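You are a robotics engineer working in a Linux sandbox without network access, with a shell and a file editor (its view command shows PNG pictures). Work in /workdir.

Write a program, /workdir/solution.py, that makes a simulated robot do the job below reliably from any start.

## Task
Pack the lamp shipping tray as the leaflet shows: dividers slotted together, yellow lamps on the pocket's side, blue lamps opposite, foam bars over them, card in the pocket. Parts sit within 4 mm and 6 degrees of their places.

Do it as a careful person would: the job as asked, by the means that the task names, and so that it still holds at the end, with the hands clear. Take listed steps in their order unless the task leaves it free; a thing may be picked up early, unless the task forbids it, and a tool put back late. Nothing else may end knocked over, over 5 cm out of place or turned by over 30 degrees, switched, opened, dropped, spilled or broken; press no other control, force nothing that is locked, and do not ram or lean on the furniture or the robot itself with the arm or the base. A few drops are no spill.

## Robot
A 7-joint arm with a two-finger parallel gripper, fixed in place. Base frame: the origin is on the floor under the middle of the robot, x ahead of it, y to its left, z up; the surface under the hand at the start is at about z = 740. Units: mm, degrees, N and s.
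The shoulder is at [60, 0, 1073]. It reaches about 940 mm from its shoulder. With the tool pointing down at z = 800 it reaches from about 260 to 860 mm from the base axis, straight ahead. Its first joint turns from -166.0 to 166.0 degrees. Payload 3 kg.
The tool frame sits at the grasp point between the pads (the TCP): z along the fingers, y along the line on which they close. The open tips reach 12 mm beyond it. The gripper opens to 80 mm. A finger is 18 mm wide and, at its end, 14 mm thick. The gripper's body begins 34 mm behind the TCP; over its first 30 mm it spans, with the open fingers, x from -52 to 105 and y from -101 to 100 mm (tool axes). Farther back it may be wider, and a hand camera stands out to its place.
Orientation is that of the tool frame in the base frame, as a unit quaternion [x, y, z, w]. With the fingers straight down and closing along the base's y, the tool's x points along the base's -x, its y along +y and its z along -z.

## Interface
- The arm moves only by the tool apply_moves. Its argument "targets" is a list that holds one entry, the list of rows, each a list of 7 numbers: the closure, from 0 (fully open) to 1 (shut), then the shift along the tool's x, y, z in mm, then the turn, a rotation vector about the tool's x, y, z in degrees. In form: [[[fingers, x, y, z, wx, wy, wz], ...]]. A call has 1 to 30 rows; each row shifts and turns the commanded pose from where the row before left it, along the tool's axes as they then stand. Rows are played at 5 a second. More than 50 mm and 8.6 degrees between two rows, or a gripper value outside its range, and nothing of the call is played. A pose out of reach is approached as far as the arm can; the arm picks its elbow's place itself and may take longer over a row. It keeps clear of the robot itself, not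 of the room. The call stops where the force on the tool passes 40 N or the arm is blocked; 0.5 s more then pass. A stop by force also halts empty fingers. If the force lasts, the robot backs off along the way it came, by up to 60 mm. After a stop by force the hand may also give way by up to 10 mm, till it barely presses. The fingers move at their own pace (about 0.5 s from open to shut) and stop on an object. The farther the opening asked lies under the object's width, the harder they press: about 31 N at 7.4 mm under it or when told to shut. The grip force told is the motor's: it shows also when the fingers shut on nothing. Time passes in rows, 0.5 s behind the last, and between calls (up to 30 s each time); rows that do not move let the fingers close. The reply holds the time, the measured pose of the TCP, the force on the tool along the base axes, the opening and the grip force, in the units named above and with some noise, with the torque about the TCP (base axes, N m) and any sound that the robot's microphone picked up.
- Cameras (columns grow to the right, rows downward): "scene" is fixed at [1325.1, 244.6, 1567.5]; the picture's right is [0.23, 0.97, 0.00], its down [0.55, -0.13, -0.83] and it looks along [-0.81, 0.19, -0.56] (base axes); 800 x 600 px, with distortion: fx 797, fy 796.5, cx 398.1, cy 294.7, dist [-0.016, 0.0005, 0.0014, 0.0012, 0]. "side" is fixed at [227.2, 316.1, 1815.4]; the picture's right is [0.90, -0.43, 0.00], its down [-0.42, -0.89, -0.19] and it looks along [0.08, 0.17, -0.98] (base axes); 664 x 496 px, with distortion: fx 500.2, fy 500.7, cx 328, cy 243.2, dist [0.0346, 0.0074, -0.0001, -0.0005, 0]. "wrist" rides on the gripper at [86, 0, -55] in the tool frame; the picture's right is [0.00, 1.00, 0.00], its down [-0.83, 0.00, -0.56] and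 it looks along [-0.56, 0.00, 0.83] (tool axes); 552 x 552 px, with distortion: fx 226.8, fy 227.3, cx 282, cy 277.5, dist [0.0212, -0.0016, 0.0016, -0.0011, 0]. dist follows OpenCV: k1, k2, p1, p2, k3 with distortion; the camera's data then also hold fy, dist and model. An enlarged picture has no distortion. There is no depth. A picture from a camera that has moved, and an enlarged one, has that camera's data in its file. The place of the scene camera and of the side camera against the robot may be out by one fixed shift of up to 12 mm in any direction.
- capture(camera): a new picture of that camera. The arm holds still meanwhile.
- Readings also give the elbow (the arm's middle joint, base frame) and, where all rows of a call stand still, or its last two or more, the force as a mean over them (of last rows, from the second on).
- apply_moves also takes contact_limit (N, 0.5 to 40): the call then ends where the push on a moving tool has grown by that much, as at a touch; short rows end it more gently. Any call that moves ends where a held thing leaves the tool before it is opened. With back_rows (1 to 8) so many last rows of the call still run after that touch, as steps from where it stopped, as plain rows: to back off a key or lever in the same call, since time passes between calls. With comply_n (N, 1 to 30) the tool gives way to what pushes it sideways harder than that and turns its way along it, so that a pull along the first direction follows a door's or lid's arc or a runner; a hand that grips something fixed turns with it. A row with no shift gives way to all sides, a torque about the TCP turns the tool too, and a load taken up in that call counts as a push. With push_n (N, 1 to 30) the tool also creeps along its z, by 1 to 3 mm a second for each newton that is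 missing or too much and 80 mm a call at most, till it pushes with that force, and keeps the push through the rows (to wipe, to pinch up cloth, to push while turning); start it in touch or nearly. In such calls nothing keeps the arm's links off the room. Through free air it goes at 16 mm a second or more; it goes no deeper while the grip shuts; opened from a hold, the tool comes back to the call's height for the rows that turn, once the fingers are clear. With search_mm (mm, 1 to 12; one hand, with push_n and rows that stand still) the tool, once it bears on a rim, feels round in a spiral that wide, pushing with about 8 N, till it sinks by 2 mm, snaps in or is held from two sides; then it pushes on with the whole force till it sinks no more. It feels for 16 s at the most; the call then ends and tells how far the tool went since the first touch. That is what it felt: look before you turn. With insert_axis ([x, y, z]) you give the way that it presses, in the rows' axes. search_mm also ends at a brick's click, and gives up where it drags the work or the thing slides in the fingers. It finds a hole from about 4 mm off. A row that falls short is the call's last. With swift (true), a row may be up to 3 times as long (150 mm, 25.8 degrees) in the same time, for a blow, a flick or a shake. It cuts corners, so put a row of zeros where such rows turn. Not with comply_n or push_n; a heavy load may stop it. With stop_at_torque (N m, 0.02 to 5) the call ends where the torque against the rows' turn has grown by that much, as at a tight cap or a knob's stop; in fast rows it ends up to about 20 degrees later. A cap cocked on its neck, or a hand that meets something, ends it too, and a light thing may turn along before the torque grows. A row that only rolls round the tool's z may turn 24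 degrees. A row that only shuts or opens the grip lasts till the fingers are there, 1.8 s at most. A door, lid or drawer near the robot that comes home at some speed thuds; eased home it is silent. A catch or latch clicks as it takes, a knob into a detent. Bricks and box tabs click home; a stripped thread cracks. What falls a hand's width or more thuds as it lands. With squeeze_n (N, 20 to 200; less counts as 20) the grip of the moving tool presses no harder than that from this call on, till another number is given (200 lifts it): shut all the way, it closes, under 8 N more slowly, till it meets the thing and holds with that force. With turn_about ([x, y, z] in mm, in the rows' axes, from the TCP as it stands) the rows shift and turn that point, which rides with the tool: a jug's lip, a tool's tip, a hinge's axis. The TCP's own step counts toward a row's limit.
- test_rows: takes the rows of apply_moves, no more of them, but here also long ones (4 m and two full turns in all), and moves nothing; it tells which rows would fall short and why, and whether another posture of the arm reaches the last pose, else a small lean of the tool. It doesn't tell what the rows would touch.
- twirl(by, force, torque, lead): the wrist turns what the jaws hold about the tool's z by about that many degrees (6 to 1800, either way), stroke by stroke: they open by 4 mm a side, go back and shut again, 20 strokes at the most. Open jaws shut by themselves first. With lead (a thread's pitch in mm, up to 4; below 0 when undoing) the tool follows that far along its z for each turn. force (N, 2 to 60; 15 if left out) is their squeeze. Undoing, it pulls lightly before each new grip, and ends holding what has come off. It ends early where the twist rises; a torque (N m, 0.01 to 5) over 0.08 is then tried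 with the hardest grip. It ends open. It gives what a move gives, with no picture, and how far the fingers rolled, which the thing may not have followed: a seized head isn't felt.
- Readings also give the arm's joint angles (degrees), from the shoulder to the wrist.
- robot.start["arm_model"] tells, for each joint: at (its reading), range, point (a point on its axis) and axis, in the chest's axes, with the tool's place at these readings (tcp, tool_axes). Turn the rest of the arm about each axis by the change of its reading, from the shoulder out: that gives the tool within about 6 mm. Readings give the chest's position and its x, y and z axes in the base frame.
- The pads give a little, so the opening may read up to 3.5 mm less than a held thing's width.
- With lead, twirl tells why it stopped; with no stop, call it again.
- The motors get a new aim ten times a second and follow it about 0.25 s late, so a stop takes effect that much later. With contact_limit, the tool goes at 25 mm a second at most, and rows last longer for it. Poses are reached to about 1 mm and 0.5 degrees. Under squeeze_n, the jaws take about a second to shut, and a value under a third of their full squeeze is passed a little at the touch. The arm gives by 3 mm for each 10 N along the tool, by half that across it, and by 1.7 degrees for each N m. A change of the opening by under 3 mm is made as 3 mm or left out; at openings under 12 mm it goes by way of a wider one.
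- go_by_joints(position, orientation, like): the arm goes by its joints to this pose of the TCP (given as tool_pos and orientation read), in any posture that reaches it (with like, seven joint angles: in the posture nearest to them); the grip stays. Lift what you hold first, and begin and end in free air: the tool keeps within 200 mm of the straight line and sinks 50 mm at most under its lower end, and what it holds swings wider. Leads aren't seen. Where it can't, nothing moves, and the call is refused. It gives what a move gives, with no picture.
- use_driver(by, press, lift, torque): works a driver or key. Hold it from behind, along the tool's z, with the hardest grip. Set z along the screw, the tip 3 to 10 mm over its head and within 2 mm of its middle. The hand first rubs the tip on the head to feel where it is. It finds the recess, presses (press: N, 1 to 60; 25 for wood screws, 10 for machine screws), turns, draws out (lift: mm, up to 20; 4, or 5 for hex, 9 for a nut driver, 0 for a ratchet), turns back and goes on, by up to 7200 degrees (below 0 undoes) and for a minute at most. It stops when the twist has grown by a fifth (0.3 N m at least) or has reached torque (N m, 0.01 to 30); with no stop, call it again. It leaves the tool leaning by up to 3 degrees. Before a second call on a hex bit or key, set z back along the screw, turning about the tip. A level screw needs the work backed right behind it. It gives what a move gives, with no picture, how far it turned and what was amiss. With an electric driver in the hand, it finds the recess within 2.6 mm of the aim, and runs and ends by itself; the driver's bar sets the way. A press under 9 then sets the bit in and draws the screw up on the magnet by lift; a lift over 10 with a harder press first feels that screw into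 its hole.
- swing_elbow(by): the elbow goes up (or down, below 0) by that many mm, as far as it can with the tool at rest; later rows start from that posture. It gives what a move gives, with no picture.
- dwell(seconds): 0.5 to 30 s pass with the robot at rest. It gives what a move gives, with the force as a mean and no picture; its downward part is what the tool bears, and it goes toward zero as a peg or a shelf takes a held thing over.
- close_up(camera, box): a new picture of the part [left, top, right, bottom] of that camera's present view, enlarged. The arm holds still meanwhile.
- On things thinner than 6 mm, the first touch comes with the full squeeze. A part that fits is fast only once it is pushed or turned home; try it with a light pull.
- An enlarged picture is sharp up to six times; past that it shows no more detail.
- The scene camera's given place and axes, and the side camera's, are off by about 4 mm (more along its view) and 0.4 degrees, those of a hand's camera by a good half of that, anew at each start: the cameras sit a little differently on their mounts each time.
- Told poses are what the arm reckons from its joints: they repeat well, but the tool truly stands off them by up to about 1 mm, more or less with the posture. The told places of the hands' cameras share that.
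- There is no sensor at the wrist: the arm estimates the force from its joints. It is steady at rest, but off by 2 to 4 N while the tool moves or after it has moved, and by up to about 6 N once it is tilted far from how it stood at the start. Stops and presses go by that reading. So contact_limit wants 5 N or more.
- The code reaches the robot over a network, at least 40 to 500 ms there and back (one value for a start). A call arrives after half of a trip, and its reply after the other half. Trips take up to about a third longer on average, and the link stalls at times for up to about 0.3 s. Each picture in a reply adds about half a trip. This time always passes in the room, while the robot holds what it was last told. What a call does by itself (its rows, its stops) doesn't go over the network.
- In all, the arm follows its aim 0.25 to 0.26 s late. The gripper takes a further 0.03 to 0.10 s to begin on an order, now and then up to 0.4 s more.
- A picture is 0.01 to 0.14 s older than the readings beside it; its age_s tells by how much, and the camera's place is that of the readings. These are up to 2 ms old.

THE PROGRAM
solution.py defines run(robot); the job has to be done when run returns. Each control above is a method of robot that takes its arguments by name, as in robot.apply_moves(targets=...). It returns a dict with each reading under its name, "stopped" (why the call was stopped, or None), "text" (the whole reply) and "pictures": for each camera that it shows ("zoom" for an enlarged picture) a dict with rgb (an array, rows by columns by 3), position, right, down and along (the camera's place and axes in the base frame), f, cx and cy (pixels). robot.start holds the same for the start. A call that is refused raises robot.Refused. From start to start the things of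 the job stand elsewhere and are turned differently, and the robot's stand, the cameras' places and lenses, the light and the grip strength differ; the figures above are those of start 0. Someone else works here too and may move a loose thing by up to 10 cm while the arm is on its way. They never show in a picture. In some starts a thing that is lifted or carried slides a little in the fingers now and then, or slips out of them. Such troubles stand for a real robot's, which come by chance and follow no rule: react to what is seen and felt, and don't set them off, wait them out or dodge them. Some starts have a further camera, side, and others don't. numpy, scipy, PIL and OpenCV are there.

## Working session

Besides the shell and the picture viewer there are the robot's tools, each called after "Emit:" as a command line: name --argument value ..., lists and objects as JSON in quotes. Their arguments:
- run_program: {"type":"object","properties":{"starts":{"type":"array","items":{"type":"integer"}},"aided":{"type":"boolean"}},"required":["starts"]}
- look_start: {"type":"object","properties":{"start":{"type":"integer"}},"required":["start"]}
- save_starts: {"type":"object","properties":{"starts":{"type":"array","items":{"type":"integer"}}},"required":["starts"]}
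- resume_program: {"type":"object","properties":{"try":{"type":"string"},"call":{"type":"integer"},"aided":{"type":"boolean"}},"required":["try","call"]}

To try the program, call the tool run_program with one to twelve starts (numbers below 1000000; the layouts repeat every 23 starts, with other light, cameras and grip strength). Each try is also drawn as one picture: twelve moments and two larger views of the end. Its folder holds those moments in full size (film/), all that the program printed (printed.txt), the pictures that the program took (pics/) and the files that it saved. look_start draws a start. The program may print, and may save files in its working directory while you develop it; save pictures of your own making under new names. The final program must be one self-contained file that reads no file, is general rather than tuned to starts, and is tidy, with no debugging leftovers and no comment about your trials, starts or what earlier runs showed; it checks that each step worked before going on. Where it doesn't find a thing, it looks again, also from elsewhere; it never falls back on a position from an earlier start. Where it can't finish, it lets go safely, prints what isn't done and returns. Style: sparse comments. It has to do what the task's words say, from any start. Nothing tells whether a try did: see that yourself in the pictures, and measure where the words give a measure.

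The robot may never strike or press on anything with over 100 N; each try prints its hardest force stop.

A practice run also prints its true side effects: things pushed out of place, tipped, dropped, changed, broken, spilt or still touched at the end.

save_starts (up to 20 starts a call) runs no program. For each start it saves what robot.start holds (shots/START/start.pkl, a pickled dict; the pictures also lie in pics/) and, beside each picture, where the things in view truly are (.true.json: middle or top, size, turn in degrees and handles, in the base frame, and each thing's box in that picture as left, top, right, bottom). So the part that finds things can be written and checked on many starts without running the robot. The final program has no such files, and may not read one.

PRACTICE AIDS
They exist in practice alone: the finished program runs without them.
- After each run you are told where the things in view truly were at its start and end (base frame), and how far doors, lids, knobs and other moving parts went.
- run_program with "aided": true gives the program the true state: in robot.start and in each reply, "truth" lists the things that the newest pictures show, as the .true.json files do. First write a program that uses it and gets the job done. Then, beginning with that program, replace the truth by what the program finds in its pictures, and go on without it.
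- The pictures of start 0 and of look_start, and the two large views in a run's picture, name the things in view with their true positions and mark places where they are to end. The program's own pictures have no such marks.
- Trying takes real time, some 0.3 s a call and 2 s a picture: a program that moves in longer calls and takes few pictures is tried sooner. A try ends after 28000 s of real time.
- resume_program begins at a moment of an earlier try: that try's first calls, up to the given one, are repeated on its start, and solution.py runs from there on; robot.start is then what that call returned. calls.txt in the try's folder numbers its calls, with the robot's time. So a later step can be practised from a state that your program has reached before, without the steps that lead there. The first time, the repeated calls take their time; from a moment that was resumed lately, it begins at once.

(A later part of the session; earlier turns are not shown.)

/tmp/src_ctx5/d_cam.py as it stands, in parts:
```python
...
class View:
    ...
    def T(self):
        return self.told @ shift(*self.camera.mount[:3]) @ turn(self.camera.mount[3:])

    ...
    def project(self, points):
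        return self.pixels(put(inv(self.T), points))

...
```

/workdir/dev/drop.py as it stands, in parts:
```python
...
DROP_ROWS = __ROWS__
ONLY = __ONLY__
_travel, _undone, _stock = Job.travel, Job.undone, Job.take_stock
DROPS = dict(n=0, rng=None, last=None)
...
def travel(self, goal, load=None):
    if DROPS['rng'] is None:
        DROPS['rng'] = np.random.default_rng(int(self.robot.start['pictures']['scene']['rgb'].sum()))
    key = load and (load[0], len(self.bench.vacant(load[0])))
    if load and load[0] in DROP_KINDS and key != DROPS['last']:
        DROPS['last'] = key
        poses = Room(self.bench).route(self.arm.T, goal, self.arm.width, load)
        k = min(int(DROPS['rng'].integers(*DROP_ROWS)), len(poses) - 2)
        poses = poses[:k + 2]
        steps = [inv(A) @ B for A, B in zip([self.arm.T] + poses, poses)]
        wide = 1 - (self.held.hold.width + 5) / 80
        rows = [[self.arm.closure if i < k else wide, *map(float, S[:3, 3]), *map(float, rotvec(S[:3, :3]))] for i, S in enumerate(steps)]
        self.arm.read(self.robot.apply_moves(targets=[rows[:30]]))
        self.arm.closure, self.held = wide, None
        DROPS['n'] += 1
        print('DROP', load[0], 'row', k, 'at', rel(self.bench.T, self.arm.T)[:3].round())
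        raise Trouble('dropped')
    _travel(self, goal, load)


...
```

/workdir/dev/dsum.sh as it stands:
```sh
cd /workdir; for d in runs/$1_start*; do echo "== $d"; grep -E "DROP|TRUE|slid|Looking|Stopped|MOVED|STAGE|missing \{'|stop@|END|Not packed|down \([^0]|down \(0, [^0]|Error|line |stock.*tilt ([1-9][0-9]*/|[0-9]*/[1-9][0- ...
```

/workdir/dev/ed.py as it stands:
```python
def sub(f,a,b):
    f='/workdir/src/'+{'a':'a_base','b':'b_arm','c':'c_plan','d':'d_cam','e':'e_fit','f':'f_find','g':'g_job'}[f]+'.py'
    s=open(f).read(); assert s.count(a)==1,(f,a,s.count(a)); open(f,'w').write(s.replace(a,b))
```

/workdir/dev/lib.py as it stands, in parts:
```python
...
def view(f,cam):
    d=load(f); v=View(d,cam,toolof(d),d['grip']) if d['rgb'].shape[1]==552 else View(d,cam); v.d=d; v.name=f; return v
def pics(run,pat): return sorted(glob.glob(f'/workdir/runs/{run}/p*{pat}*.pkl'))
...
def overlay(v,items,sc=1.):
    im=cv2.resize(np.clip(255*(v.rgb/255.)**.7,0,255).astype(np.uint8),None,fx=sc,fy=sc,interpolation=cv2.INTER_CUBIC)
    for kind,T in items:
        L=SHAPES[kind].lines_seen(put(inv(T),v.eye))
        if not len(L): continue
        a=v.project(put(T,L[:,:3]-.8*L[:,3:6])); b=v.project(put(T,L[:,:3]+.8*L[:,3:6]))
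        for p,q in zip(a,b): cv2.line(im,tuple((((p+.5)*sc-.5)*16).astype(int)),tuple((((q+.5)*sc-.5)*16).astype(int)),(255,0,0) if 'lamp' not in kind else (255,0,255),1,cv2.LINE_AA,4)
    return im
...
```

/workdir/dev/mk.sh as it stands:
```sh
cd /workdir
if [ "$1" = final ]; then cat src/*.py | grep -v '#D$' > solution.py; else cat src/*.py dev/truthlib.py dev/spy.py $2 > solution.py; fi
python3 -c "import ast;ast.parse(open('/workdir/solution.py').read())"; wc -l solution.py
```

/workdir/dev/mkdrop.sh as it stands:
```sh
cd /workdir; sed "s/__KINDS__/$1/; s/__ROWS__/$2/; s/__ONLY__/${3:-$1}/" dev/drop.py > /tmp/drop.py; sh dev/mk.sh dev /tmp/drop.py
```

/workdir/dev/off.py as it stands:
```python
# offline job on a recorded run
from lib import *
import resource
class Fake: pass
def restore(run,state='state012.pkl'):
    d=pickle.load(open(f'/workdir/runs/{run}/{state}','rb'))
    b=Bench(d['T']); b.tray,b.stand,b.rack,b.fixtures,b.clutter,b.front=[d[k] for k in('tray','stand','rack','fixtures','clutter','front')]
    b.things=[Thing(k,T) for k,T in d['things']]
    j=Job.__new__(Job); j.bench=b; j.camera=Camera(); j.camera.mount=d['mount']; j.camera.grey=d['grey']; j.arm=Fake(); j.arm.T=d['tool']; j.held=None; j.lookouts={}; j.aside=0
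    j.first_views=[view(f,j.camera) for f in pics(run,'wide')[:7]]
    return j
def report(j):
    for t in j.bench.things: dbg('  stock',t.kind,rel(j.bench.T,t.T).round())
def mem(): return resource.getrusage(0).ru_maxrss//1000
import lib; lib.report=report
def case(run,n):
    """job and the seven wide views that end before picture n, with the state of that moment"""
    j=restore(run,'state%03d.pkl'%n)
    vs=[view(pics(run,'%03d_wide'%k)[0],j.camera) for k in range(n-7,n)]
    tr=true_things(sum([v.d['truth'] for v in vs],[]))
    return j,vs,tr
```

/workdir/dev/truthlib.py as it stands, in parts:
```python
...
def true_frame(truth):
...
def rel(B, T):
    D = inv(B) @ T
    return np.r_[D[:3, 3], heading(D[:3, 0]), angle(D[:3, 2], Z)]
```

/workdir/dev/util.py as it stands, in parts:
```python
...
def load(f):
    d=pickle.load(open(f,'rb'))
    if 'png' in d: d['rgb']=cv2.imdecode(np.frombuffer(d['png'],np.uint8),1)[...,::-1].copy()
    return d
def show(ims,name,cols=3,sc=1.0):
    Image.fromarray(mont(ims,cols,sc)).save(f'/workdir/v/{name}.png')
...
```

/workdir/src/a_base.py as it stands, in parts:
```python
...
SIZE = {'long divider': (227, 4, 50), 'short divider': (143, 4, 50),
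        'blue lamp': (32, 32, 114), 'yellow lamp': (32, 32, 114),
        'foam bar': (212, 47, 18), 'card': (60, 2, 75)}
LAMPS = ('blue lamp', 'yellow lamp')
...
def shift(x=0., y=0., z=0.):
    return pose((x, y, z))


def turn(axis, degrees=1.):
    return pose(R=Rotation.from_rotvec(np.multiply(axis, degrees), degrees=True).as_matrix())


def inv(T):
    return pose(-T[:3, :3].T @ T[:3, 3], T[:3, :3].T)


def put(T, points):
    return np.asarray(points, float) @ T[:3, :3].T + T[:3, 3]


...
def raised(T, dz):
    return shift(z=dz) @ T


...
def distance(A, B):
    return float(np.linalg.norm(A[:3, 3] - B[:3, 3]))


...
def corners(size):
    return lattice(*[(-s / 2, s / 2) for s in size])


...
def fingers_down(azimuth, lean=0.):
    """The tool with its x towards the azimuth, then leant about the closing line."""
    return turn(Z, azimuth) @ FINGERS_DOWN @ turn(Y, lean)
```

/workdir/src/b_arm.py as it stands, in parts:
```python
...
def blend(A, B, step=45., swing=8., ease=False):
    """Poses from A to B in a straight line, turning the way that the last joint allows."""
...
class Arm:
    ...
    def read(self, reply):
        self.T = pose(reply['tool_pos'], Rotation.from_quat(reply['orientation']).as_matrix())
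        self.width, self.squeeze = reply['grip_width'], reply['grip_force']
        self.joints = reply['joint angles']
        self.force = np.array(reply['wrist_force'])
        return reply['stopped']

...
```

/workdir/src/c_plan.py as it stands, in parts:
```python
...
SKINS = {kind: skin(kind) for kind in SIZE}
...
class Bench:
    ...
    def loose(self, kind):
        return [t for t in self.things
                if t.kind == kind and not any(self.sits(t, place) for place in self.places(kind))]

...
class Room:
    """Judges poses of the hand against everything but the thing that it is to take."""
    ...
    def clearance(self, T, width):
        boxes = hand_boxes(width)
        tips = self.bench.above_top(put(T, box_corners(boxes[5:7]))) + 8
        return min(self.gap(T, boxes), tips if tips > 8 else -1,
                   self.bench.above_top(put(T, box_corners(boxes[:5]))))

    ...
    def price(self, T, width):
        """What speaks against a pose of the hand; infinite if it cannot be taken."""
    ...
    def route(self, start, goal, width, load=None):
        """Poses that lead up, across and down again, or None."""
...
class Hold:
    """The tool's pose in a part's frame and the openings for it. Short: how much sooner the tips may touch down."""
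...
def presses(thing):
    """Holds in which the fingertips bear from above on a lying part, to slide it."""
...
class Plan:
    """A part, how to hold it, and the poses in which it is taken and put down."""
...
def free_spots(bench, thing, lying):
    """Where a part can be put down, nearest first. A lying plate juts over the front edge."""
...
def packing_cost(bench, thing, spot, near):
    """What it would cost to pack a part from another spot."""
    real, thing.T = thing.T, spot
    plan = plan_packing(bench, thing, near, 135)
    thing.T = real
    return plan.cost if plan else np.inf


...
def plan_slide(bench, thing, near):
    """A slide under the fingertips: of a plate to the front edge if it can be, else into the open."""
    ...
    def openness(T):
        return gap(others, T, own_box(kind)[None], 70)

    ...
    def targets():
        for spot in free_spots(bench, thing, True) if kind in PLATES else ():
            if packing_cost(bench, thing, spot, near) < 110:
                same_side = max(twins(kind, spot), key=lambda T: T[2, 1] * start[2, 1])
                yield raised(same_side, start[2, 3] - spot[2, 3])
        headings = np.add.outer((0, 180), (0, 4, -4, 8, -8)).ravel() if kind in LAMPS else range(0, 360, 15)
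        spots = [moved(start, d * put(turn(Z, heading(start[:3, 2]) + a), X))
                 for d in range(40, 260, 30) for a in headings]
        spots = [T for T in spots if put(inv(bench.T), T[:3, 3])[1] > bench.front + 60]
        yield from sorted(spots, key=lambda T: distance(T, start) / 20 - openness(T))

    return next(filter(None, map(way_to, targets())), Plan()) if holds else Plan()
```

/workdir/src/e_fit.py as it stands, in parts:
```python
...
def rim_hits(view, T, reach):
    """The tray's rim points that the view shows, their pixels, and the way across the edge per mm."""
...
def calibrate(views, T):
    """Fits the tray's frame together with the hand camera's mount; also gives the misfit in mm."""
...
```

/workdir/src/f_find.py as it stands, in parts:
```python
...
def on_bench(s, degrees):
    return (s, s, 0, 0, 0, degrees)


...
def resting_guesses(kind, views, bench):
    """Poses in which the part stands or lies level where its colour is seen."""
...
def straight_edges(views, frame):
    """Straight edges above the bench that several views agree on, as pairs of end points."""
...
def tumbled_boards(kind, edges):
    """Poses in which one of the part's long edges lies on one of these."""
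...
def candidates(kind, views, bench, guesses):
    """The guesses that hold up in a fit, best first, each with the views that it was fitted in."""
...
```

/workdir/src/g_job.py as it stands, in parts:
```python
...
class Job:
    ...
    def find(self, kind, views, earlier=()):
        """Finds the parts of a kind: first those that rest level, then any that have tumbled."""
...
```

```bash
cd /workdir; grep -A16 "DROP" runs/019_start27/printed.txt | grep -E "card" | cut -c1-100 | head -4;  awk '/TRUE/{n++} n==1' runs/019_start27/printed.txt | grep "^       card" | cut -c1-90; ls runs/019_start27/state*; cd dev; cat > q8.py <<'E'
from off import *
j,vs,tr=case('019_start27',28); b=j.bench
th=b.loose('card')[0]; room=Room(b,th); print(rel(b.T,th.T))
print([round(room.price(raised(th.T@h.G,1),h.width)) if np.isfinite(room.price(raised(th.T@h.G,1),h.width)) else ('inf',round(room.clearance(raised(th.T@h.G,1),h.width))) for h in presses(th)])
print([(rel(b.T,s)[[0,3]].round(),packing_cost(b,th,s,j.arm.T).__round__(0)) for s in free_spots(b,th,True) if packing_cost(b,th,s,j.arm.T)<135])
show([overlay(v,[('card',th.T)]) for v in (vs[6],vs[4])],'a',2,1.)
E
python3 q8.py
```

```text
DROP card row 8 at [126. -56. 217.]
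  TRUE card [ 159.   19.    7. -167.] 92
       card [387.  30.   2.  90.  80.] e0.40 c0.59
       card [430.  31.   1. -89.  90.] e0.28 c0.80
       card [429.  33.  -1. -85.  85.] e0.29 c0.83
       card [387.  30.   1.  89.  80.] e0.40 c0.58
       card [387.  29.   2.  92.  81.] e0.40 c0.59
       card [-614. -133.   -1.  141.   69.] e0.60 c0.38
       card [-627. -158.  -17.  137.   65.] e0.53 c0.44
       card [-616. -140.   -4.  140.   68.] e0.58 c0.40
       card [-625. -138.  -14.   69.   50.] e0.56 c0.51
       card [-602.  247.   72. -179.   50.] e0.63 c0.34
       card [-620. -158.   -9.  140.   68.] e0.55 c0.45
       card [-623.  -69.  -14.  105.   45.] e0.55 c0.51
       card [-619. -135.   -7.   72.   48.] e0.58 c0.43
       card [-630. -147.  -20.   72.   49.] e0.53 c0.49
       card [-622.  -82.  -12.  104.   44.] e0.56 c0.54
runs/019_start27/state012.pkl
runs/019_start27/state021.pkl
runs/019_start27/state028.pkl
runs/019_start27/state035.pkl
runs/019_start27/state042.pkl
runs/019_start27/state049.pkl
runs/019_start27/state_end.pkl
[ 158.52   17.74    8.02 -166.68   92.76]
[('inf', -4), ('inf', -14), ('inf', -14), ('inf', -14), ('inf', -7), ('inf', -14), ('inf', -14), ('inf', -14)]
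[(array([180., -25.]), np.float64(76.0)), (array([200.,  25.]), np.float64(46.0)), (array([200.,  45.]), np.float64(45.0)), (array([240., -25.]), np.float64(66.0)), (array([260., -45.]), np.float64(83.0)), (array([260.,  25.]), np.float64(46.0)), (array([260.,  45.]), np.float64(47.0)), (array([300., -25.]), np.float64(61.0)), (array([320., -45.]), np.float64(75.0)), (array([320.,  25.]), np.float64(44.0)), (array([320.,  45.]), np.float64(44.0)), (array([-400.,   25.]), np.float64(58.0)), (array([-400.,   45.]), np.float64(77.0)), (array([-420.,  -45.]), np.float64(42.0)), (array([-420.,  -25.]), np.float64(43.0))]
```

View /workdir/v/a.png

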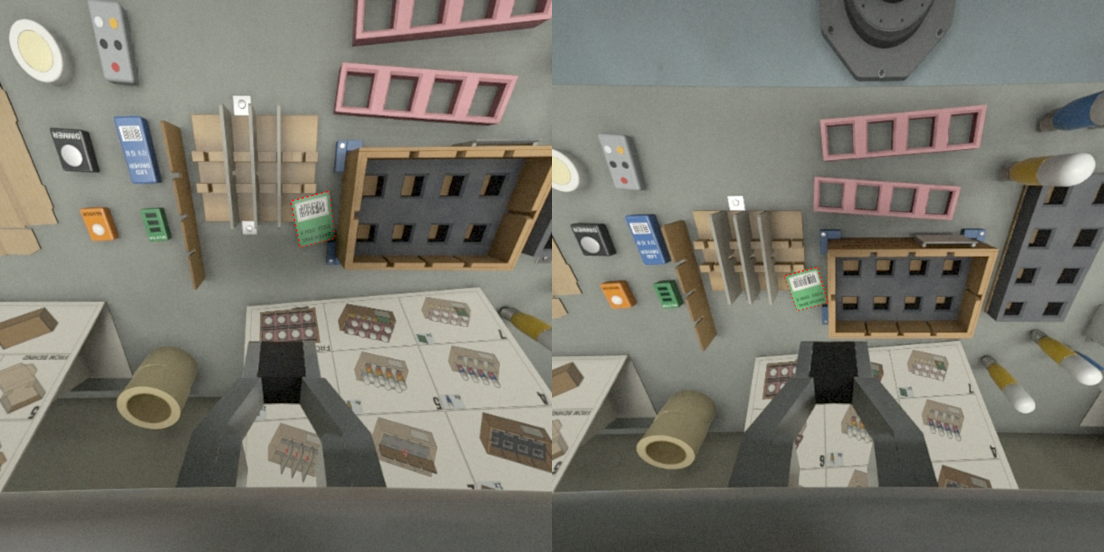

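```bash
cd /workdir/dev; python3 - <<'E'
from ed import sub
sub('c',"""    return [Hold(inv(T) @ shift(*put(T, p) + (min(SIZE[kind]) / 2 + 12) * Z) @ fingers_down(azimuth),
                 width, 0, 0, False, slides=True) for p in spots for azimuth in azimuths]
""","""    found = []
    for p, azimuth, lean in itertools.product(spots, azimuths, (0,) if kind in LAMPS else (0, 14, -14, 26, -26)):
        tips = shift(*put(T, p) + min(SIZE[kind]) / 2 * Z) @ fingers_down(azimuth, lean)
        G = inv(T) @ tips @ shift(9 * np.sign(lean), 0, -12)
        found.append(Hold(G, width, 0, abs(lean), False, slides=True))
    return sorted(found, key=lambda hold: hold.cost)
""")
sub('c',"""        for hold in holds:
            way = [raised(T, 1) for T in blend(start @ hold.G, target @ hold.G, 12)]
            if all(openness(T @ inv(hold.G)) > least for T in way):
                cost = len(way) + max(room.price(T, hold.width) for T in way)
                if cost < best.cost:
                    best = Plan(cost, thing, hold, start, target)
        return best
""","""        for hold in holds:
            way = [raised(T, 1) for T in blend(start @ hold.G, target @ hold.G, 12)]
            cost = hold.cost + len(way)
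            if cost < best.cost and all(openness(T @ inv(hold.G)) > least for T in way):
                cost += max(room.price(T, hold.width) for T in way)
                if cost < best.cost:
                    best = Plan(cost, thing, hold, start, target)
        return best
""")
sub('f',"""def candidates(kind, views, bench, guesses):
    \"\"\"The guesses that hold up in a fit, best first, each with the views that it was fitted in.\"\"\"
    fits = []
""","""def candidates(kind, views, bench, guesses):
    \"\"\"The guesses that hold up in a fit, best first, each with the views that it was fitted in.\"\"\"
    fits, solids = [], cKDTree(np.vstack(bench.solids()))

    def borne(T):
        points = put(T, SKINS[kind])
        return -7 < points[:, 2].min() - bench.top < 12 or (T[2, 3] > bench.top + 10 and solids.query(points)[0].min() < 15)

""")
sub('f',"if f.edges > .3 and f.colour > .2:","if f.edges > .3 and f.colour > .2 and borne(f.T):")
sub('g',"""                poses = tumbled_boards(kind, straight_edges(rest, bench.T))
""","""                poses = tumbled_boards(kind, straight_edges(rest, bench.T))
                poses = np.concatenate([poses, resting_guesses(kind, rest, bench)])
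            poses = poses[(poses @ np.c_[.9 * corners(SIZE[kind]), np.ones(8)].T)[:, 2].min(axis=1) > bench.top - 10]
""")
E
cat > q9.py <<'E'
from off import *
for n in (21,28):
    j,vs,tr=case('019_start27',n); b=j.bench
    vs=[view(f,j.camera) for f in pics('019_start27','wide')][7*(n//7-2):][:7]
    b.things=[t for t in b.things if t.kind!='card']
    t=time.time(); j.find('card',vs,j.first_views); print([rel(b.T,t.T) for t in b.loose('card')],time.time()-t)
b.things=[t for t in b.things if 'divider' not in t.kind]
for k in range(3):
    t=time.time(); p=plan_slide(b,b.loose('card')[0],j.arm.T); print(p and (p.cost,p.hold.cost,rel(b.T,p.target)),time.time()-t)
    if not p: break
    p.thing.T=p.target
E
python3 q9.py
```

```text
[array([ 158.42,   17.7 ,    8.35, -166.6 ,   92.88])] 15.049734115600586
[array([ 158.49,   17.75,    8.06, -166.65,   92.76])] 14.735744953155518
(42.91137813442852, 14, array([ 170.14,   56.02,    8.06, -166.65,   92.76])) 11.337291717529297
(42.911378134429114, 14, array([ 158.49,   17.75,    8.06, -166.65,   92.76])) 7.231757879257202
(42.91137813442866, 14, array([ 170.14,   56.02,    8.06, -166.65,   92.76])) 11.429331541061401
```

```bash
cd /workdir/dev; python3 - <<'E'
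from ed import sub
sub('c',"""        spots = [T for T in spots if put(inv(bench.T), T[:3, 3])[1] > bench.front + 60]
        yield from sorted(spots, key=lambda T: distance(T, start) / 20 - openness(T))
""","""        better = min(60, openness(start) + 10)
        spots = [T for T in spots if put(inv(bench.T), T[:3, 3])[1] > bench.front + 60 and openness(T) > better]
        yield from sorted(spots, key=lambda T: distance(T, start) / 20 - openness(T))
""")
s=open('drop.py').read()
s=s.replace("""        poses = Room(self.bench).route(self.arm.T, goal, self.arm.width, load)
        k = min(int(DROPS['rng'].integers(*DROP_ROWS)), len(poses) - 2)
""","""        if len(DROP_ROWS) == 4:
            goal = goal.copy()
            goal[:3, 3] = put(self.bench.T, (DROPS['rng'].uniform(*DROP_ROWS[:2]), DROPS['rng'].uniform(*DROP_ROWS[2:]), 190))
            _travel(self, goal, load)
            poses, k = [goal, goal], 0
        else:
            poses = Room(self.bench).route(self.arm.T, goal, self.arm.width, load)
            k = min(int(DROPS['rng'].integers(*DROP_ROWS)), len(poses) - 2)
""")
s+="""

if 'short divider' not in ONLY and 'card' in ONLY:
    _explore = Job.explore

    def explore(self):
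        _explore(self)
    Job.explore = explore
""" if 0 else ""
open('drop.py','w').write(s)
E
sh mkdrop.sh "('card',)" "(170,260,-190,-150)"
```

```text
2008 solution.py
```

Emit:
run_program --starts '[23,25,27,38]' --aided true

```text
start 23: the program ran to its end; ended at 438 s after 237 calls; force stops 0; side effects: none; picture: runs/020_start23/film.png
truly, at the start (base frame, mm): long divider middle [669.0, 552.0, 765.0], turned 88.0 degrees; short divider middle [532.0, 570.0, 771.0], turned 90.0 degrees; short divider middle [565.0, 570.0, 771.0], turned 90.0 degrees; short divider middle [598.0, 570.0, 771.0], turned 90.0 degrees; green batch card middle [499.0, 570.0, 783.0], turned 90.0 degrees; yellow stick lamp middle [148.0, 733.0, 797.0], turned -103.0 degrees; yellow stick lamp middle [-9.0, 763.0, 797.0], turned -6.0 degrees; yellow stick lamp middle [129.0, 386.0, 797.0], turned 116.0 degrees; yellow stick lamp middle [81.0, 758.0, 797.0], turned 162.0 degrees; pink foam bar middle [291.0, 392.0, 749.0], turned 175.0 degrees; blue stick lamp middle [-35.0, 566.0, 797.0], turned 39.0 degrees; blue stick lamp middle [-19.0, 675.0, 797.0], turned 0.0 degrees; blue stick lamp middle [52.0, 601.0, 805.0], turned 0.0 degrees; blue stick lamp middle [-34.0, 439.0, 797.0], turned -53.0 degrees; pink foam bar middle [341.0, 483.0, 749.0], turned -1.0 degrees; remote middle [727.0, 435.0, 748.0], turned -3.0 degrees
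truly, at the end (base frame, mm): long divider middle [669.0, 552.0, 765.0], turned 88.0 degrees; short divider middle [532.0, 570.0, 771.0], turned 90.0 degrees; short divider middle [565.0, 571.0, 771.0], turned 90.0 degrees; short divider middle [598.0, 570.0, 771.0], turned 90.0 degrees; green batch card middle [573.0, 482.0, 771.0], turned -1.0 degrees; yellow stick lamp middle [148.0, 733.0, 797.0], turned -103.0 degrees; yellow stick lamp middle [-9.0, 763.0, 797.0], turned -6.0 degrees; yellow stick lamp middle [129.0, 386.0, 797.0], turned 116.0 degrees; yellow stick lamp middle [81.0, 758.0, 797.0], turned 162.0 degrees; pink foam bar middle [291.0, 392.0, 749.0], turned 175.0 degrees; blue stick lamp middle [-35.0, 566.0, 797.0], turned 39.0 degrees; blue stick lamp middle [-19.0, 675.0, 797.0], turned 0.0 degrees; blue stick lamp middle [52.0, 601.0, 805.0], turned 0.0 degrees; blue stick lamp middle [-34.0, 439.0, 797.0], turned -53.0 degrees; pink foam bar middle [341.0, 483.0, 749.0], turned -1.0 degrees; lamp shipping tray middle [320.0, 616.0, 775.0], turned 0.0 degrees

start 25: the program ran to its end; ended at 269 s after 139 calls; force stops 0; side effects: none; picture: runs/020_start25/film.png
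truly, at the start (base frame, mm): long divider middle [632.0, 236.0, 765.0], turned 42.0 degrees; short divider middle [496.0, 310.0, 771.0], turned 45.0 degrees; short divider middle [520.0, 286.0, 771.0], turned 45.0 degrees; short divider middle [543.0, 263.0, 771.0], turned 45.0 degrees; green batch card middle [473.0, 333.0, 783.0], turned 45.0 degrees; yellow stick lamp middle [138.0, 537.0, 805.0], turned -45.0 degrees; yellow stick lamp middle [-10.0, 585.0, 797.0], turned 142.0 degrees; yellow stick lamp middle [226.0, 624.0, 805.0], turned -45.0 degrees; yellow stick lamp middle [24.0, 523.0, 797.0], turned -13.0 degrees; pink foam bar middle [163.0, 409.0, 749.0], turned -46.0 degrees; blue stick lamp middle [175.0, 488.0, 797.0], turned 83.0 degrees; blue stick lamp middle [283.0, 817.0, 797.0], turned -99.0 degrees; blue stick lamp middle [365.0, 702.0, 797.0], turned -51.0 degrees; blue stick lamp middle [96.0, 716.0, 797.0], turned 176.0 degrees; pink foam bar middle [312.0, 370.0, 749.0], turned -42.0 degrees; lamp shipping tray middle [379.0, 492.0, 775.0], turned -45.0 degrees
truly, at the end (base frame, mm): long divider middle [632.0, 236.0, 765.0], turned 42.0 degrees; short divider middle [496.0, 310.0, 771.0], turned 45.0 degrees; short divider middle [520.0, 286.0, 771.0], turned 45.0 degrees; short divider middle [543.0, 263.0, 771.0], turned 45.0 degrees; green batch card middle [386.0, 129.0, 741.0], turned 120.0 degrees; yellow stick lamp middle [138.0, 537.0, 805.0], turned -45.0 degrees; yellow stick lamp middle [-10.0, 585.0, 797.0], turned 142.0 degrees; yellow stick lamp middle [226.0, 624.0, 805.0], turned -45.0 degrees; yellow stick lamp middle [24.0, 523.0, 797.0], turned -13.0 degrees; pink foam bar middle [163.0, 409.0, 749.0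], turned -46.0 degrees; blue stick lamp middle [175.0, 488.0, 797.0], turned 83.0 degrees; blue stick lamp middle [283.0, 817.0, 797.0], turned -99.0 degrees; blue stick lamp middle [365.0, 702.0, 797.0], turned -51.0 degrees; blue stick lamp middle [96.0, 716.0, 797.0], turned 176.0 degrees; pink foam bar middle [312.0, 370.0, 749.0], turned -42.0 degrees; remote middle [539.0, 76.0, 748.0], turned -48.0 degrees

start 27: the program ran to its end; ended at 315 s after 175 calls; force stops 0; side effects: none; picture: runs/020_start27/film.png
truly, at the start (base frame, mm): long divider middle [811.0, 218.0, 765.0], turned 46.0 degrees; short divider middle [673.0, 274.0, 771.0], turned 45.0 degrees; short divider middle [697.0, 251.0, 771.0], turned 45.0 degrees; short divider middle [720.0, 228.0, 771.0], turned 45.0 degrees; green batch card middle [650.0, 298.0, 783.0], turned 45.0 degrees; yellow stick lamp middle [540.0, 740.0, 797.0], turned -166.0 degrees; yellow stick lamp middle [230.0, 635.0, 797.0], turned 69.0 degrees; yellow stick lamp middle [333.0, 441.0, 797.0], turned -175.0 degrees; yellow stick lamp middle [439.0, 748.0, 797.0], turned -106.0 degrees; pink foam bar middle [417.0, 291.0, 749.0], turned -41.0 degrees; blue stick lamp middle [220.0, 466.0, 797.0], turned -19.0 degrees; blue stick lamp middle [267.0, 422.0, 797.0], turned -153.0 degrees; blue stick lamp middle [419.0, 815.0, 797.0], turned 112.0 degrees; blue stick lamp middle [170.0, 539.0, 797.0], turned 116.0 degrees; pink foam bar middle [484.0, 339.0, 749.0], turned -49.0 degrees
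truly, at the end (base frame, mm): long divider middle [811.0, 218.0, 765.0], turned 46.0 degrees; short divider middle [676.0, 277.0, 771.0], turned 45.0 degrees; short divider middle [697.0, 251.0, 771.0], turned 45.0 degrees; short divider middle [720.0, 228.0, 771.0], turned 45.0 degrees; green batch card middle [546.0, 94.0, 741.0], turned -147.0 degrees; yellow stick lamp middle [540.0, 740.0, 797.0], turned -166.0 degrees; yellow stick lamp middle [230.0, 635.0, 797.0], turned 69.0 degrees; yellow stick lamp middle [333.0, 441.0, 797.0], turned -175.0 degrees; yellow stick lamp middle [439.0, 748.0, 797.0], turned -106.0 degrees; pink foam bar middle [417.0, 291.0, 749.0], turned -41.0 degrees; blue stick lamp middle [220.0, 466.0, 797.0], turned -19.0 degrees; blue stick lamp middle [267.0, 422.0, 797.0], turned -153.0 degrees; blue stick lamp middle [419.0, 815.0, 797.0], turned 112.0 degrees; blue stick lamp middle [170.0, 539.0, 797.0], turned 116.0 degrees; pink foam bar middle [484.0, 339.0, 749.0], turned -49.0 degrees; remote middle [716.0, 41.0, 748.0], turned -48.0 degrees

start 38: the program ran to its end; ended at 405 s after 234 calls; force stops 0; side effects: none; picture: runs/020_start38/film.png
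truly, at the start (base frame, mm): long divider middle [690.0, 159.0, 765.0], turned 40.0 degrees; short divider middle [567.0, 239.0, 771.0], turned 45.0 degrees; short divider middle [590.0, 216.0, 771.0], turned 45.0 degrees; short divider middle [614.0, 192.0, 771.0], turned 45.0 degrees; green batch card middle [544.0, 262.0, 783.0], turned 45.0 degrees; yellow stick lamp middle [388.0, 667.0, 797.0], turned 67.0 degrees; yellow stick lamp middle [97.0, 475.0, 797.0], turned -6.0 degrees; yellow stick lamp middle [112.0, 577.0, 797.0], turned 55.0 degrees; yellow stick lamp middle [139.0, 642.0, 797.0], turned -154.0 degrees; pink foam bar middle [216.0, 329.0, 749.0], turned 127.0 degrees; blue stick lamp middle [213.0, 667.0, 797.0], turned -170.0 degrees; blue stick lamp middle [206.0, 556.0, 805.0], turned -45.0 degrees; blue stick lamp middle [400.0, 788.0, 797.0], turned -82.0 degrees; blue stick lamp middle [293.0, 644.0, 805.0], turned -45.0 degrees; pink foam bar middle [333.0, 325.0, 749.0], turned -45.0 degrees; lamp shipping tray middle [450.0, 422.0, 775.0], turned -45.0 degrees
truly, at the end (base frame, mm): long divider middle [690.0, 159.0, 765.0], turned 40.0 degrees; short divider middle [567.0, 239.0, 771.0], turned 45.0 degrees; short divider middle [590.0, 216.0, 771.0], turned 45.0 degrees; short divider middle [614.0, 192.0, 771.0], turned 45.0 degrees; green batch card middle [358.0, 405.0, 802.0], turned 135.0 degrees; yellow stick lamp middle [388.0, 667.0, 797.0], turned 67.0 degrees; yellow stick lamp middle [97.0, 475.0, 797.0], turned -6.0 degrees; yellow stick lamp middle [112.0, 577.0, 797.0], turned 55.0 degrees; yellow stick lamp middle [139.0, 642.0, 797.0], turned -154.0 degrees; pink foam bar middle [216.0, 329.0, 749.0],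 turned 127.0 degrees; blue stick lamp middle [213.0, 667.0, 797.0], turned -170.0 degrees; blue stick lamp middle [206.0, 556.0, 805.0], turned -45.0 degrees; blue stick lamp middle [400.0, 788.0, 797.0], turned -82.0 degrees; blue stick lamp middle [293.0, 644.0, 805.0], turned -45.0 degrees; pink foam bar middle [333.0, 325.0, 749.0], turned -45.0 degrees; lamp shipping tray middle [450.0, 421.0, 775.0], turned -45.0 degrees
```

```bash
cd /workdir; sed -i 's/DROP|TRUE|slid|/DROP|TRUE|slid|rests.*tilt 9|/' dev/dsum.sh; sh dev/dsum.sh 020 170 14
```

```text
== runs/020_start23
DROP card row 0 at [ 254. -160. 190.]
 TRUE card [ 254. -139. 32. -1.] 35
 stock card [ 254. -137. 31. -1. 35.] err[ 0.1 1.4 -0.4] tilt 35/35
Looking again: no card within reach
 TRUE card [ 254. -139. 32. -1.] 35
 stock card [ 253. -137. 32. -1. 36.] err[-0.2 1.3 0.2] tilt 36/35
Looking again: no card within reach
 TRUE card [ 254. -139. 32. -1.] 35
 stock card [ 253. -137. 32. -1. 35.] err[-0.1 1.3 0.2] tilt 35/35
Looking again: no card within reach
 TRUE card [ 254. -139. 32. -1.] 35
 stock card [ 254. -137. 31. -1. 35.] err[ 0.1 1.5 -0. ] tilt 35/35
Looking again: no card within reach
 TRUE card [ 254. -139. 32. -1.] 35
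== runs/020_start25
DROP card row 0 at [ 248. -173. 190.]
 TRUE card [ 250. -214. 2. -179.] 90
 stock card [ 250. -213. 1. 1. 90.] err[ 0. 1.3 -0.6] tilt 90/90
card STAGE SLIDE cost 60 G [ 0. 15.7 2.8] [-88. -88. -55.] from [ 250. -213. 1. 1. 90.] to [ 260. -259. 1. -25. 90.] [call 87 p21 t158
 slid True rise 0.8 [-0.3 0.6 2. ] [ 259.2 -260.9 17.6 -114.7 153.8]
 rests e0.26 c0.76 [ -9.8 3.9 -24.1 2.6 13.3] err[ 5.4 -3.9 3.3] tilt 100/90 true err[ 4.2 -29.9 -0.6] tilt 90/90
card STAGE SLIDE cost 34 G [ 0.6 12.8 -2.2] [-95. -37. -35.] from [ 261. -232. 5. -16. 100.] to [ 260. -259. 5. -25. 90.] [call 100 p24 t206
card STAGE SLIDE cost 59 G [ 0. 15.7 2.8] [-88. -88. -55.] from [ 256. -228. 1. -3. 90.] to [ 260. -259. 1. -25. 90.] [call 102 p25 t212
 slid True rise 1.0 [0.2 1.3 3.2] [ 259.4 -261.5 17.5 -115.2 153.8]
 rests e0.85 c0.80 [-12.3 0.7 -20.9 0.2 19.7] err[-0.3 0.6 0.1] tilt 91/90 true err[ 2. -23.5 -0.6] tilt 90/90
card STAGE SLIDE cost 56 G [ 0.1 15.8 2.7] [-89. -88. -55.] from [ 258. -234. 2. -5. 91.] to [ 260. -259. 2. -25. 90.] [call 113 p28 t230
 slid True rise 0.2 [-0.2 2.1 4.4] [ 259.1 -260.9 17.7 -114.4 153.3]
 rests e0.78 c0.81 [ -7. -0.4 -13.3 1.3 16.6] err[ 0.6 0.7 -0.3] tilt 90/90 true err[ 1.3 -14.3 0.1] tilt 90/90
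card STAGE SLIDE cost 59 G [ 2.4 15.7 1.9] [-95. -54. -16.] from [ 259. -243. 1. -8. 90.] to [ 260. -259. 1. -25. 90.] [call 125 p31 t247
== runs/020_start27
DROP card row 0 at [ 181. -175. 189.]
 TRUE card [ 185. -148. 5. 160.] 86
 stock card [ 184. -150. 5. 160. 86.] err[-0.7 -1.4 -0.1] tilt 86/86
card STAGE SLIDE cost 64 G [ 0.3 13. 0.9] [-81. 35. 35.] from [ 184. -150. 5. 160. 86.] to [ 240. -259. 5. -25. 90.] [call 96 p21 t147
 slid True rise 2.6 [-0.9 4. 8.8] [ 239.7 -258.9 15.6 20.3 175.8]
 rests e0.65 c-0.01 [ 12.8 -11.4 6.7 -1.3 163.8] err[ 2.9 -9.6 -7.5] tilt 74/90 true err[-5.9 1.9 3.9] tilt 90/90
Looking again: no card within reach
 TRUE card [ 246. -261. 1. -119.] 90
 stock card [ 246. -262. 1. -119. 90.] err[-0.2 -1.3 -0.2] tilt 90/90
card STAGE SLIDE cost 44 G [ 0. 13. -0.] [-85. -35. -35.] from [ 246. -262. 1. -119. 90.] to [ 240. -259. 1. -45. 90.] [call 145 p31 t237
 slid True rise 0.8 [ 1.3 2.2 10.6] [ 240.3 -256.7 14.6 -90.2 179.5]
 rests e0.54 c0.16 [ 5.9 2.5 0.5 1.1 29. ] err[-2.1 1.6 2.3] tilt 72/90 true err[-5.9 6.2 -0.2] tilt 90/90
 MOVED by [ 1.3 -1.1 -1.2 -81.6 87.5] err[-0.6 1.9 0.9] tilt 90/90
card STAGE SLIDE cost 37 G [ 0.4 13. 0. ] [-90. 2. -2.] from [ 245. -263. 2. -109. 90.] to [ 240. -259. 2. -45. 90.] [call 161 p35 t291
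== runs/020_start38
DROP card row 0 at [ 237. -154. 190.]
 TRUE card [ 243. -193. -2. -179.] 90
 stock card [ 242. -194. 4. 2. 91.] err[-0.6 -0.9 5.8] tilt 91/90
card STAGE SLIDE cost 43 G [-4.3 14.7 -4.4] [-29. 92. 101.] from [ 242. -194. 4. 2. 91.] to [ 240. -258. 4. -25. 90.] [call 94 p21 t148
 slid False rise -4.5 [-1.5 1.6 6.8] [ 237.8 -188.1 11.2 136.2 167.2]
Looking again: the card does not slide
 TRUE card [ 243. -193. -2. -179.] 90
 stock card [ 242. -194. 4. 2. 90.] err[-0.7 -0.9 5.9] tilt 90/90
card STAGE SLIDE cost 45 G [-4.5 14.7 -4. ] [-29. 91. 103.] from [ 242. -194. 4. 2. 90.] to [ 240. -258. 4. -25. 90.] [call 140 p30 t232
 slid True rise -3.7 [ 4.8 5.2 18.8] [ 237.1 -250.2 11.3 110.2 166.3]
 rests e0.81 c0.80 [-3.4 -2.7 -8.1 0. 8.8] err[-2. 0.8 3.2] tilt 90/90 true err[-2.3 -7.9 5.9] tilt 90/90
card STAGE SLIDE cost 43 G [-4.1 14.8 -4.1] [-28. 91. 101.] from [ 240. -249. 1. -16. 90.] to [ 240. -258. 1. -25. 90.] [call 153 p33 t276
 slid True rise -4.1 [1. 2.1 8.5] [ 237.7 -251.7 11.6 109.8 165.8]
 rests e0.83 c0.80 [-1.9 0. -2.1 0. 5.1] err[-1.7 0.4 3.2] tilt 90/90 true err[-0.9 -2.3 3.2] tilt 90/90
```

```bash
cd /workdir; grep -H "^calibrated" runs/01[1-9]*/printed.txt runs/02*/printed.txt | sed 's/runs.//; s/.printed.txt:calibrated//; s/  */ /g' | awk '!s[substr($1,5)]++' | cut -c1-100
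```

```text
011_start0 5 [ 0.4 -0.3 0.3 -0. 0. ] [ 1.1 -1.2 0.4 -0. 0.1 -0.1] 0.324399521267963
011_start2 5 [-0.1 0.4 0.3 -0. 0. ] [-0.7 1. -0.2 0. -0. 0.2] 0.22163525226650777
011_start4 5 [ 0.5 -0.8 0.9 -0. 0. ] [ 1.6 1.2 -1. -0.2 0. 0.2] 0.25034175495402056
011_start6 5 [ 1.4 -0.8 0.1 -0.1 0. ] [ 1.6 0.8 -0.8 -0. 0. 0.1] 0.3144991936417702
012_start11 5 [-0.3 -0.4 0.5 0. 0. ] [ 0.4 1.6 -1.8 -0.3 -0.1 0.2] 0.237738914418392
012_start12 5 [ 0.9 0.6 -0. -0. 0. ] [-2.4 -0.3 6.7 -0. 0.2 -0. ] 0.21529916399008953
012_start5 5 [ 0.1 -0.4 -1.1 0. 0. ] [-4.1 -3.3 2.7 -0.4 0.1 0. ] 0.27330862448963866
012_start8 5 [-0.1 0.7 0.2 -0. 0. ] [-0.5 -0.1 0.6 -0.2 -0.1 -0.2] 0.21427815065882252
012_start9 5 [ 0.1 -0.1 0.6 -0. 0. ] [-0.2 0.7 1.9 -0. 0.1 0. ] 0.2285409777734312
013_start1 5 [-0.8 0.2 0.4 -0. 0. ] [ 0.5 0.8 2.9 0. -0. -0.2] 0.32700397355628075
013_start13 5 [-0.3 0.7 0.6 -0. 0. ] [-0.8 -0.8 4.4 0.1 0. 0.1] 0.22472069792311888
013_start3 5 [ 0.3 0.5 0.8 -0. 0. ] [ 3.6 -2.9 2.1 -0.2 0.1 0.1] 0.2799655181017099
014_start15 5 [-0.3 -0.1 0.9 -0. 0. ] [ 1.1 -1.3 3.1 0. -0.1 -0.1] 0.230981069398082
014_start16 5 [-0.5 0.5 0.5 -0. 0. ] [-0.3 -0.3 -2.5 -0. -0.3 0.1] 0.20710876329700417
014_start17 5 [ 0.9 -0.2 0.3 -0. 0. ] [-1.5 0.5 -0. 0.2 0.1 0.1] 0.2754908681361814
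015_start18 5 [ 0.8 -0.1 0.4 -0. 0. ] [ 0.7 -1.4 -0.2 0. 0.1 -0.2] 0.22720220225312637
015_start19 5 [ 1.4 0.1 0.2 -0. 0. ] [-0.9 1.9 -3. -0.2 0. 0. ] 0.25316631635646214
015_start20 5 [-0.5 0.2 0. 0.1 0. ] [ 0.3 -0.4 1.9 -0.3 -0.1 -0. ] 0.25075856681984104
016_start21 5 [ 1.7 -0.6 0.4 -0.1 0. ] [ 3.3 -2.5 3. -0. 0.1 -0.1] 0.2495849943554218
016_start22 5 [-0. -0.2 0.2 0. 0. ] [ 1.3 0.4 -1.2 -0.2 0.2 0.1] 0.22525030748063488
016_start7 5 [ 0.2 0.2 0.8 -0. 0. ] [-0.1 2.3 -0.2 -0.2 -0.2 -0.2] 0.3728359596565691
018_start10 5 [0.9 0.5 0. 0. 0. ] [-0.3 1.8 5. 0.1 0.1 -0. ] 0.18022183929132207
018_start14 5 [ 0.1 0.9 0.3 -0. 0. ] [ 2.5 -1.7 -4.1 -0.1 0. 0.1] 0.2378450528452885
019_start23 5 [-0.7 0.4 -0.2 0. 0. ] [-0.7 -2. 4.6 -0.2 0.1 -0.1] 0.28764819146141385
019_start25 5 [-0.3 0.6 -0.4 0.1 0. ] [ 2.4 -0. 1. -0. -0.2 0.1] 0.3615583536478687
019_start27 5 [-0.7 -1.6 0. 0.1 0. ] [ 0.8 2.9 7.1 0. -0.1 -0.1] 0.2782767941482175
019_start38 5 [-0.4 -1.8 3.7 -0. 0. ] [ 1.5 0.9 -2.5 -0.2 -0.1 -0.1] 0.4628893307952976
```

```bash
cd /workdir/dev; cat > q10.py <<'E'
from off import *
run='019_start38'
j=restore(run); b=j.bench
vs=[view(f,j.camera) for f in pics(run,'cal')]
ims=[]
for v in vs+j.first_views[:1]:
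    im=cv2.resize(np.clip(255*(v.rgb/255.)**.8,0,255).astype(np.uint8),None,fx=1,fy=1)
    P,h,ac=rim_hits(v,b.T,3)
    r=np.sum((v.project(put(b.T,P))-h)*ac,axis=1)
    for p,e in zip(h,r): cv2.circle(im,tuple(np.round(p).astype(int)),2,(0,255,0) if abs(e)<.5 else (255,255,0) if abs(e)<1.2 else (255,0,0),-1)
    ims.append(im); print(len(P),np.median(abs(r)))
show(ims,'a',3,.85)
E
python3 q10.py
```

```text
203 0.3125603375418954
213 0.3305194646828694
216 0.33995649224692237
214 0.8804418859084551
204 1.0086937575675265
175 0.47573314422890856
```

View /workdir/v/a.png

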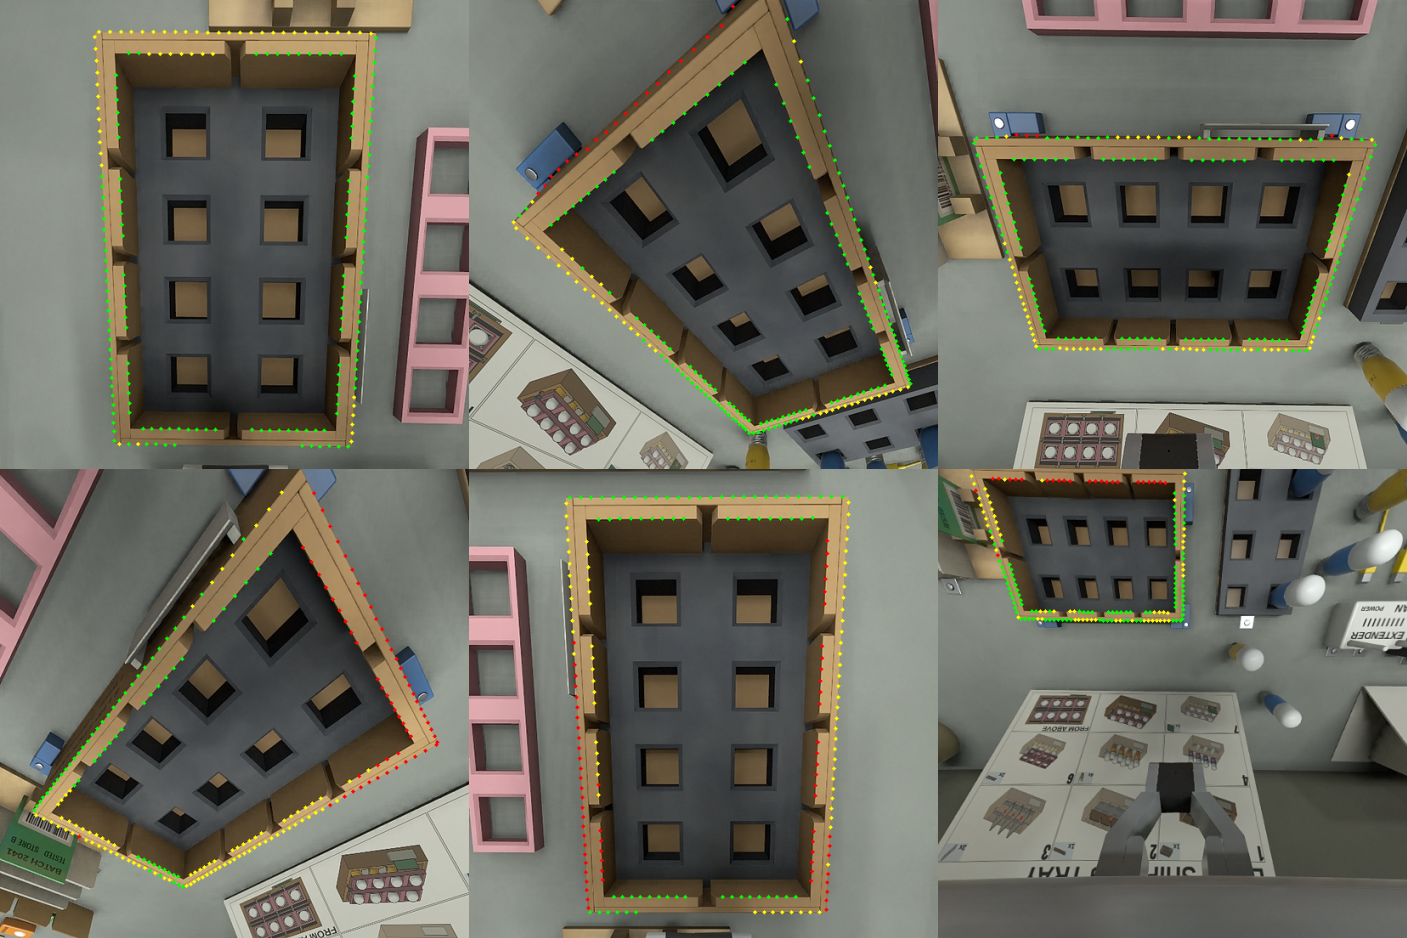

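```bash
cd /workdir/dev; python3 - <<'E'
import pickle,glob,numpy as np
c=np.array([pickle.load(open(f,'rb'))['chest position'] for f in glob.glob('/workdir/shots/*/start.pkl')]); print(c.min(0),c.max(0))
from ed import sub
sub('e',"""    row = np.r_[np.zeros(4), camera.mount]

    def tray(row):
        return T @ shift(*row[:3]) @ turn(Z, row[3])

    def misfit(row):
        camera.mount = row[4:]
""","""    row = np.r_[np.zeros(3), camera.mount]

    def tray(row):
        return T @ shift(*row[:2]) @ turn(Z, row[2])

    def misfit(row):
        camera.mount = row[3:]
""")
sub('e',"row[4:] * np.repeat","row[3:] * np.repeat")
sub('g',"(10, 10, 3, 0, 0, 1.5), slacks=(8, 4, 1.5)","on_bench(10, 1.5), slacks=(8, 4, 1.5)")
E
cat > q11.py <<'E'
from off import *
for run in ['019_start38','019_start27','012_start5','016_start21','011_start6','015_start19','011_start4','014_start15','016_start7']:
    j=restore(run); b=j.bench; old=b.T.copy(); m0=j.camera.mount.copy()
    vs=j.first_views+[view(f,j.camera) for f in pics(run,'cal')]
    B=true_frame(sum([v.d['truth'] for v in vs],[])); j.camera.mount=np.zeros(6)
    T,mis=calibrate(vs,raised(old,740-old[2,3]))
    print(run,rel(B,old)[:3],rel(B,T)[:3],m0[:3],j.camera.mount,'%.2f'%mis)
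E
python3 q11.py
```

```text
[-2.0000e-01 -2.0000e-01  1.0729e+03] [1.0000e-01 3.0000e-01 1.0733e+03]
019_start38 [-0.39 -1.76  3.65] [-0.58 -1.05  0.  ] [ 1.48  0.91 -2.46] [ 0.83 -1.22  1.12 -0.41 -0.04 -0.11] 0.50
019_start27 [-0.74 -1.59  0.05] [-0.74 -1.59  0.  ] [0.83 2.93 7.1 ] [ 0.83  2.9   7.14  0.05 -0.1  -0.11] 0.28
012_start5 [ 0.1  -0.43 -1.12] [ 0.21 -0.49  0.  ] [-4.14 -3.27  2.66] [-4.12 -2.33  1.73 -0.33  0.13  0.04] 0.27Traceback (most recent call last):
  File "/workdir/dev/q11.py", line 3, in <module>
    j=restore(run); b=j.bench; old=b.T.copy(); m0=j.camera.mount.copy()
  File "/workdir/dev/off.py", line 6, in restore
    d=pickle.load(open(f'/workdir/runs/{run}/{state}','rb'))
                  ~~~~^^^^^^^^^^^^^^^^^^^^^^^^^^^^^^^^^^^^^
FileNotFoundError: [Errno 2] No such file or directory: '/workdir/runs/016_start21/state012.pkl'
```

```bash
cd /workdir; sed -n '24,42p' runs/019_start38/calls.txt | cut -c1-150; grep -H "^calibrated" runs/020_start38/printed.txt runs/014_start15/printed.txt
```

```text
24 25.6 s capture
25 27.9 s apply_moves
26 28.7 s apply_moves
27 29.6 s apply_moves
28 29.7 s capture
29 32.0 s apply_moves
30 32.9 s apply_moves
31 33.7 s apply_moves
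32 34.6 s apply_moves
33 34.7 s capture
34 44.6 s apply_moves
35 44.7 s close_up
36 47.5 s apply_moves
37 47.6 s close_up
38 50.5 s apply_moves
39 50.7 s close_up
40 53.4 s apply_moves
41 53.6 s close_up
42 56.5 s apply_moves
runs/020_start38/printed.txt:calibrated 5 [-0.4 -1.4  3.2 -0.   0. ] [ 1.1  0.2 -1.9 -0.3 -0.1 -0.1] 0.43470890043124816
runs/014_start15/printed.txt:calibrated 5 [-0.3 -0.1  0.9 -0.   0. ] [ 1.1 -1.3  3.1  0.  -0.1 -0.1] 0.230981069398082
```

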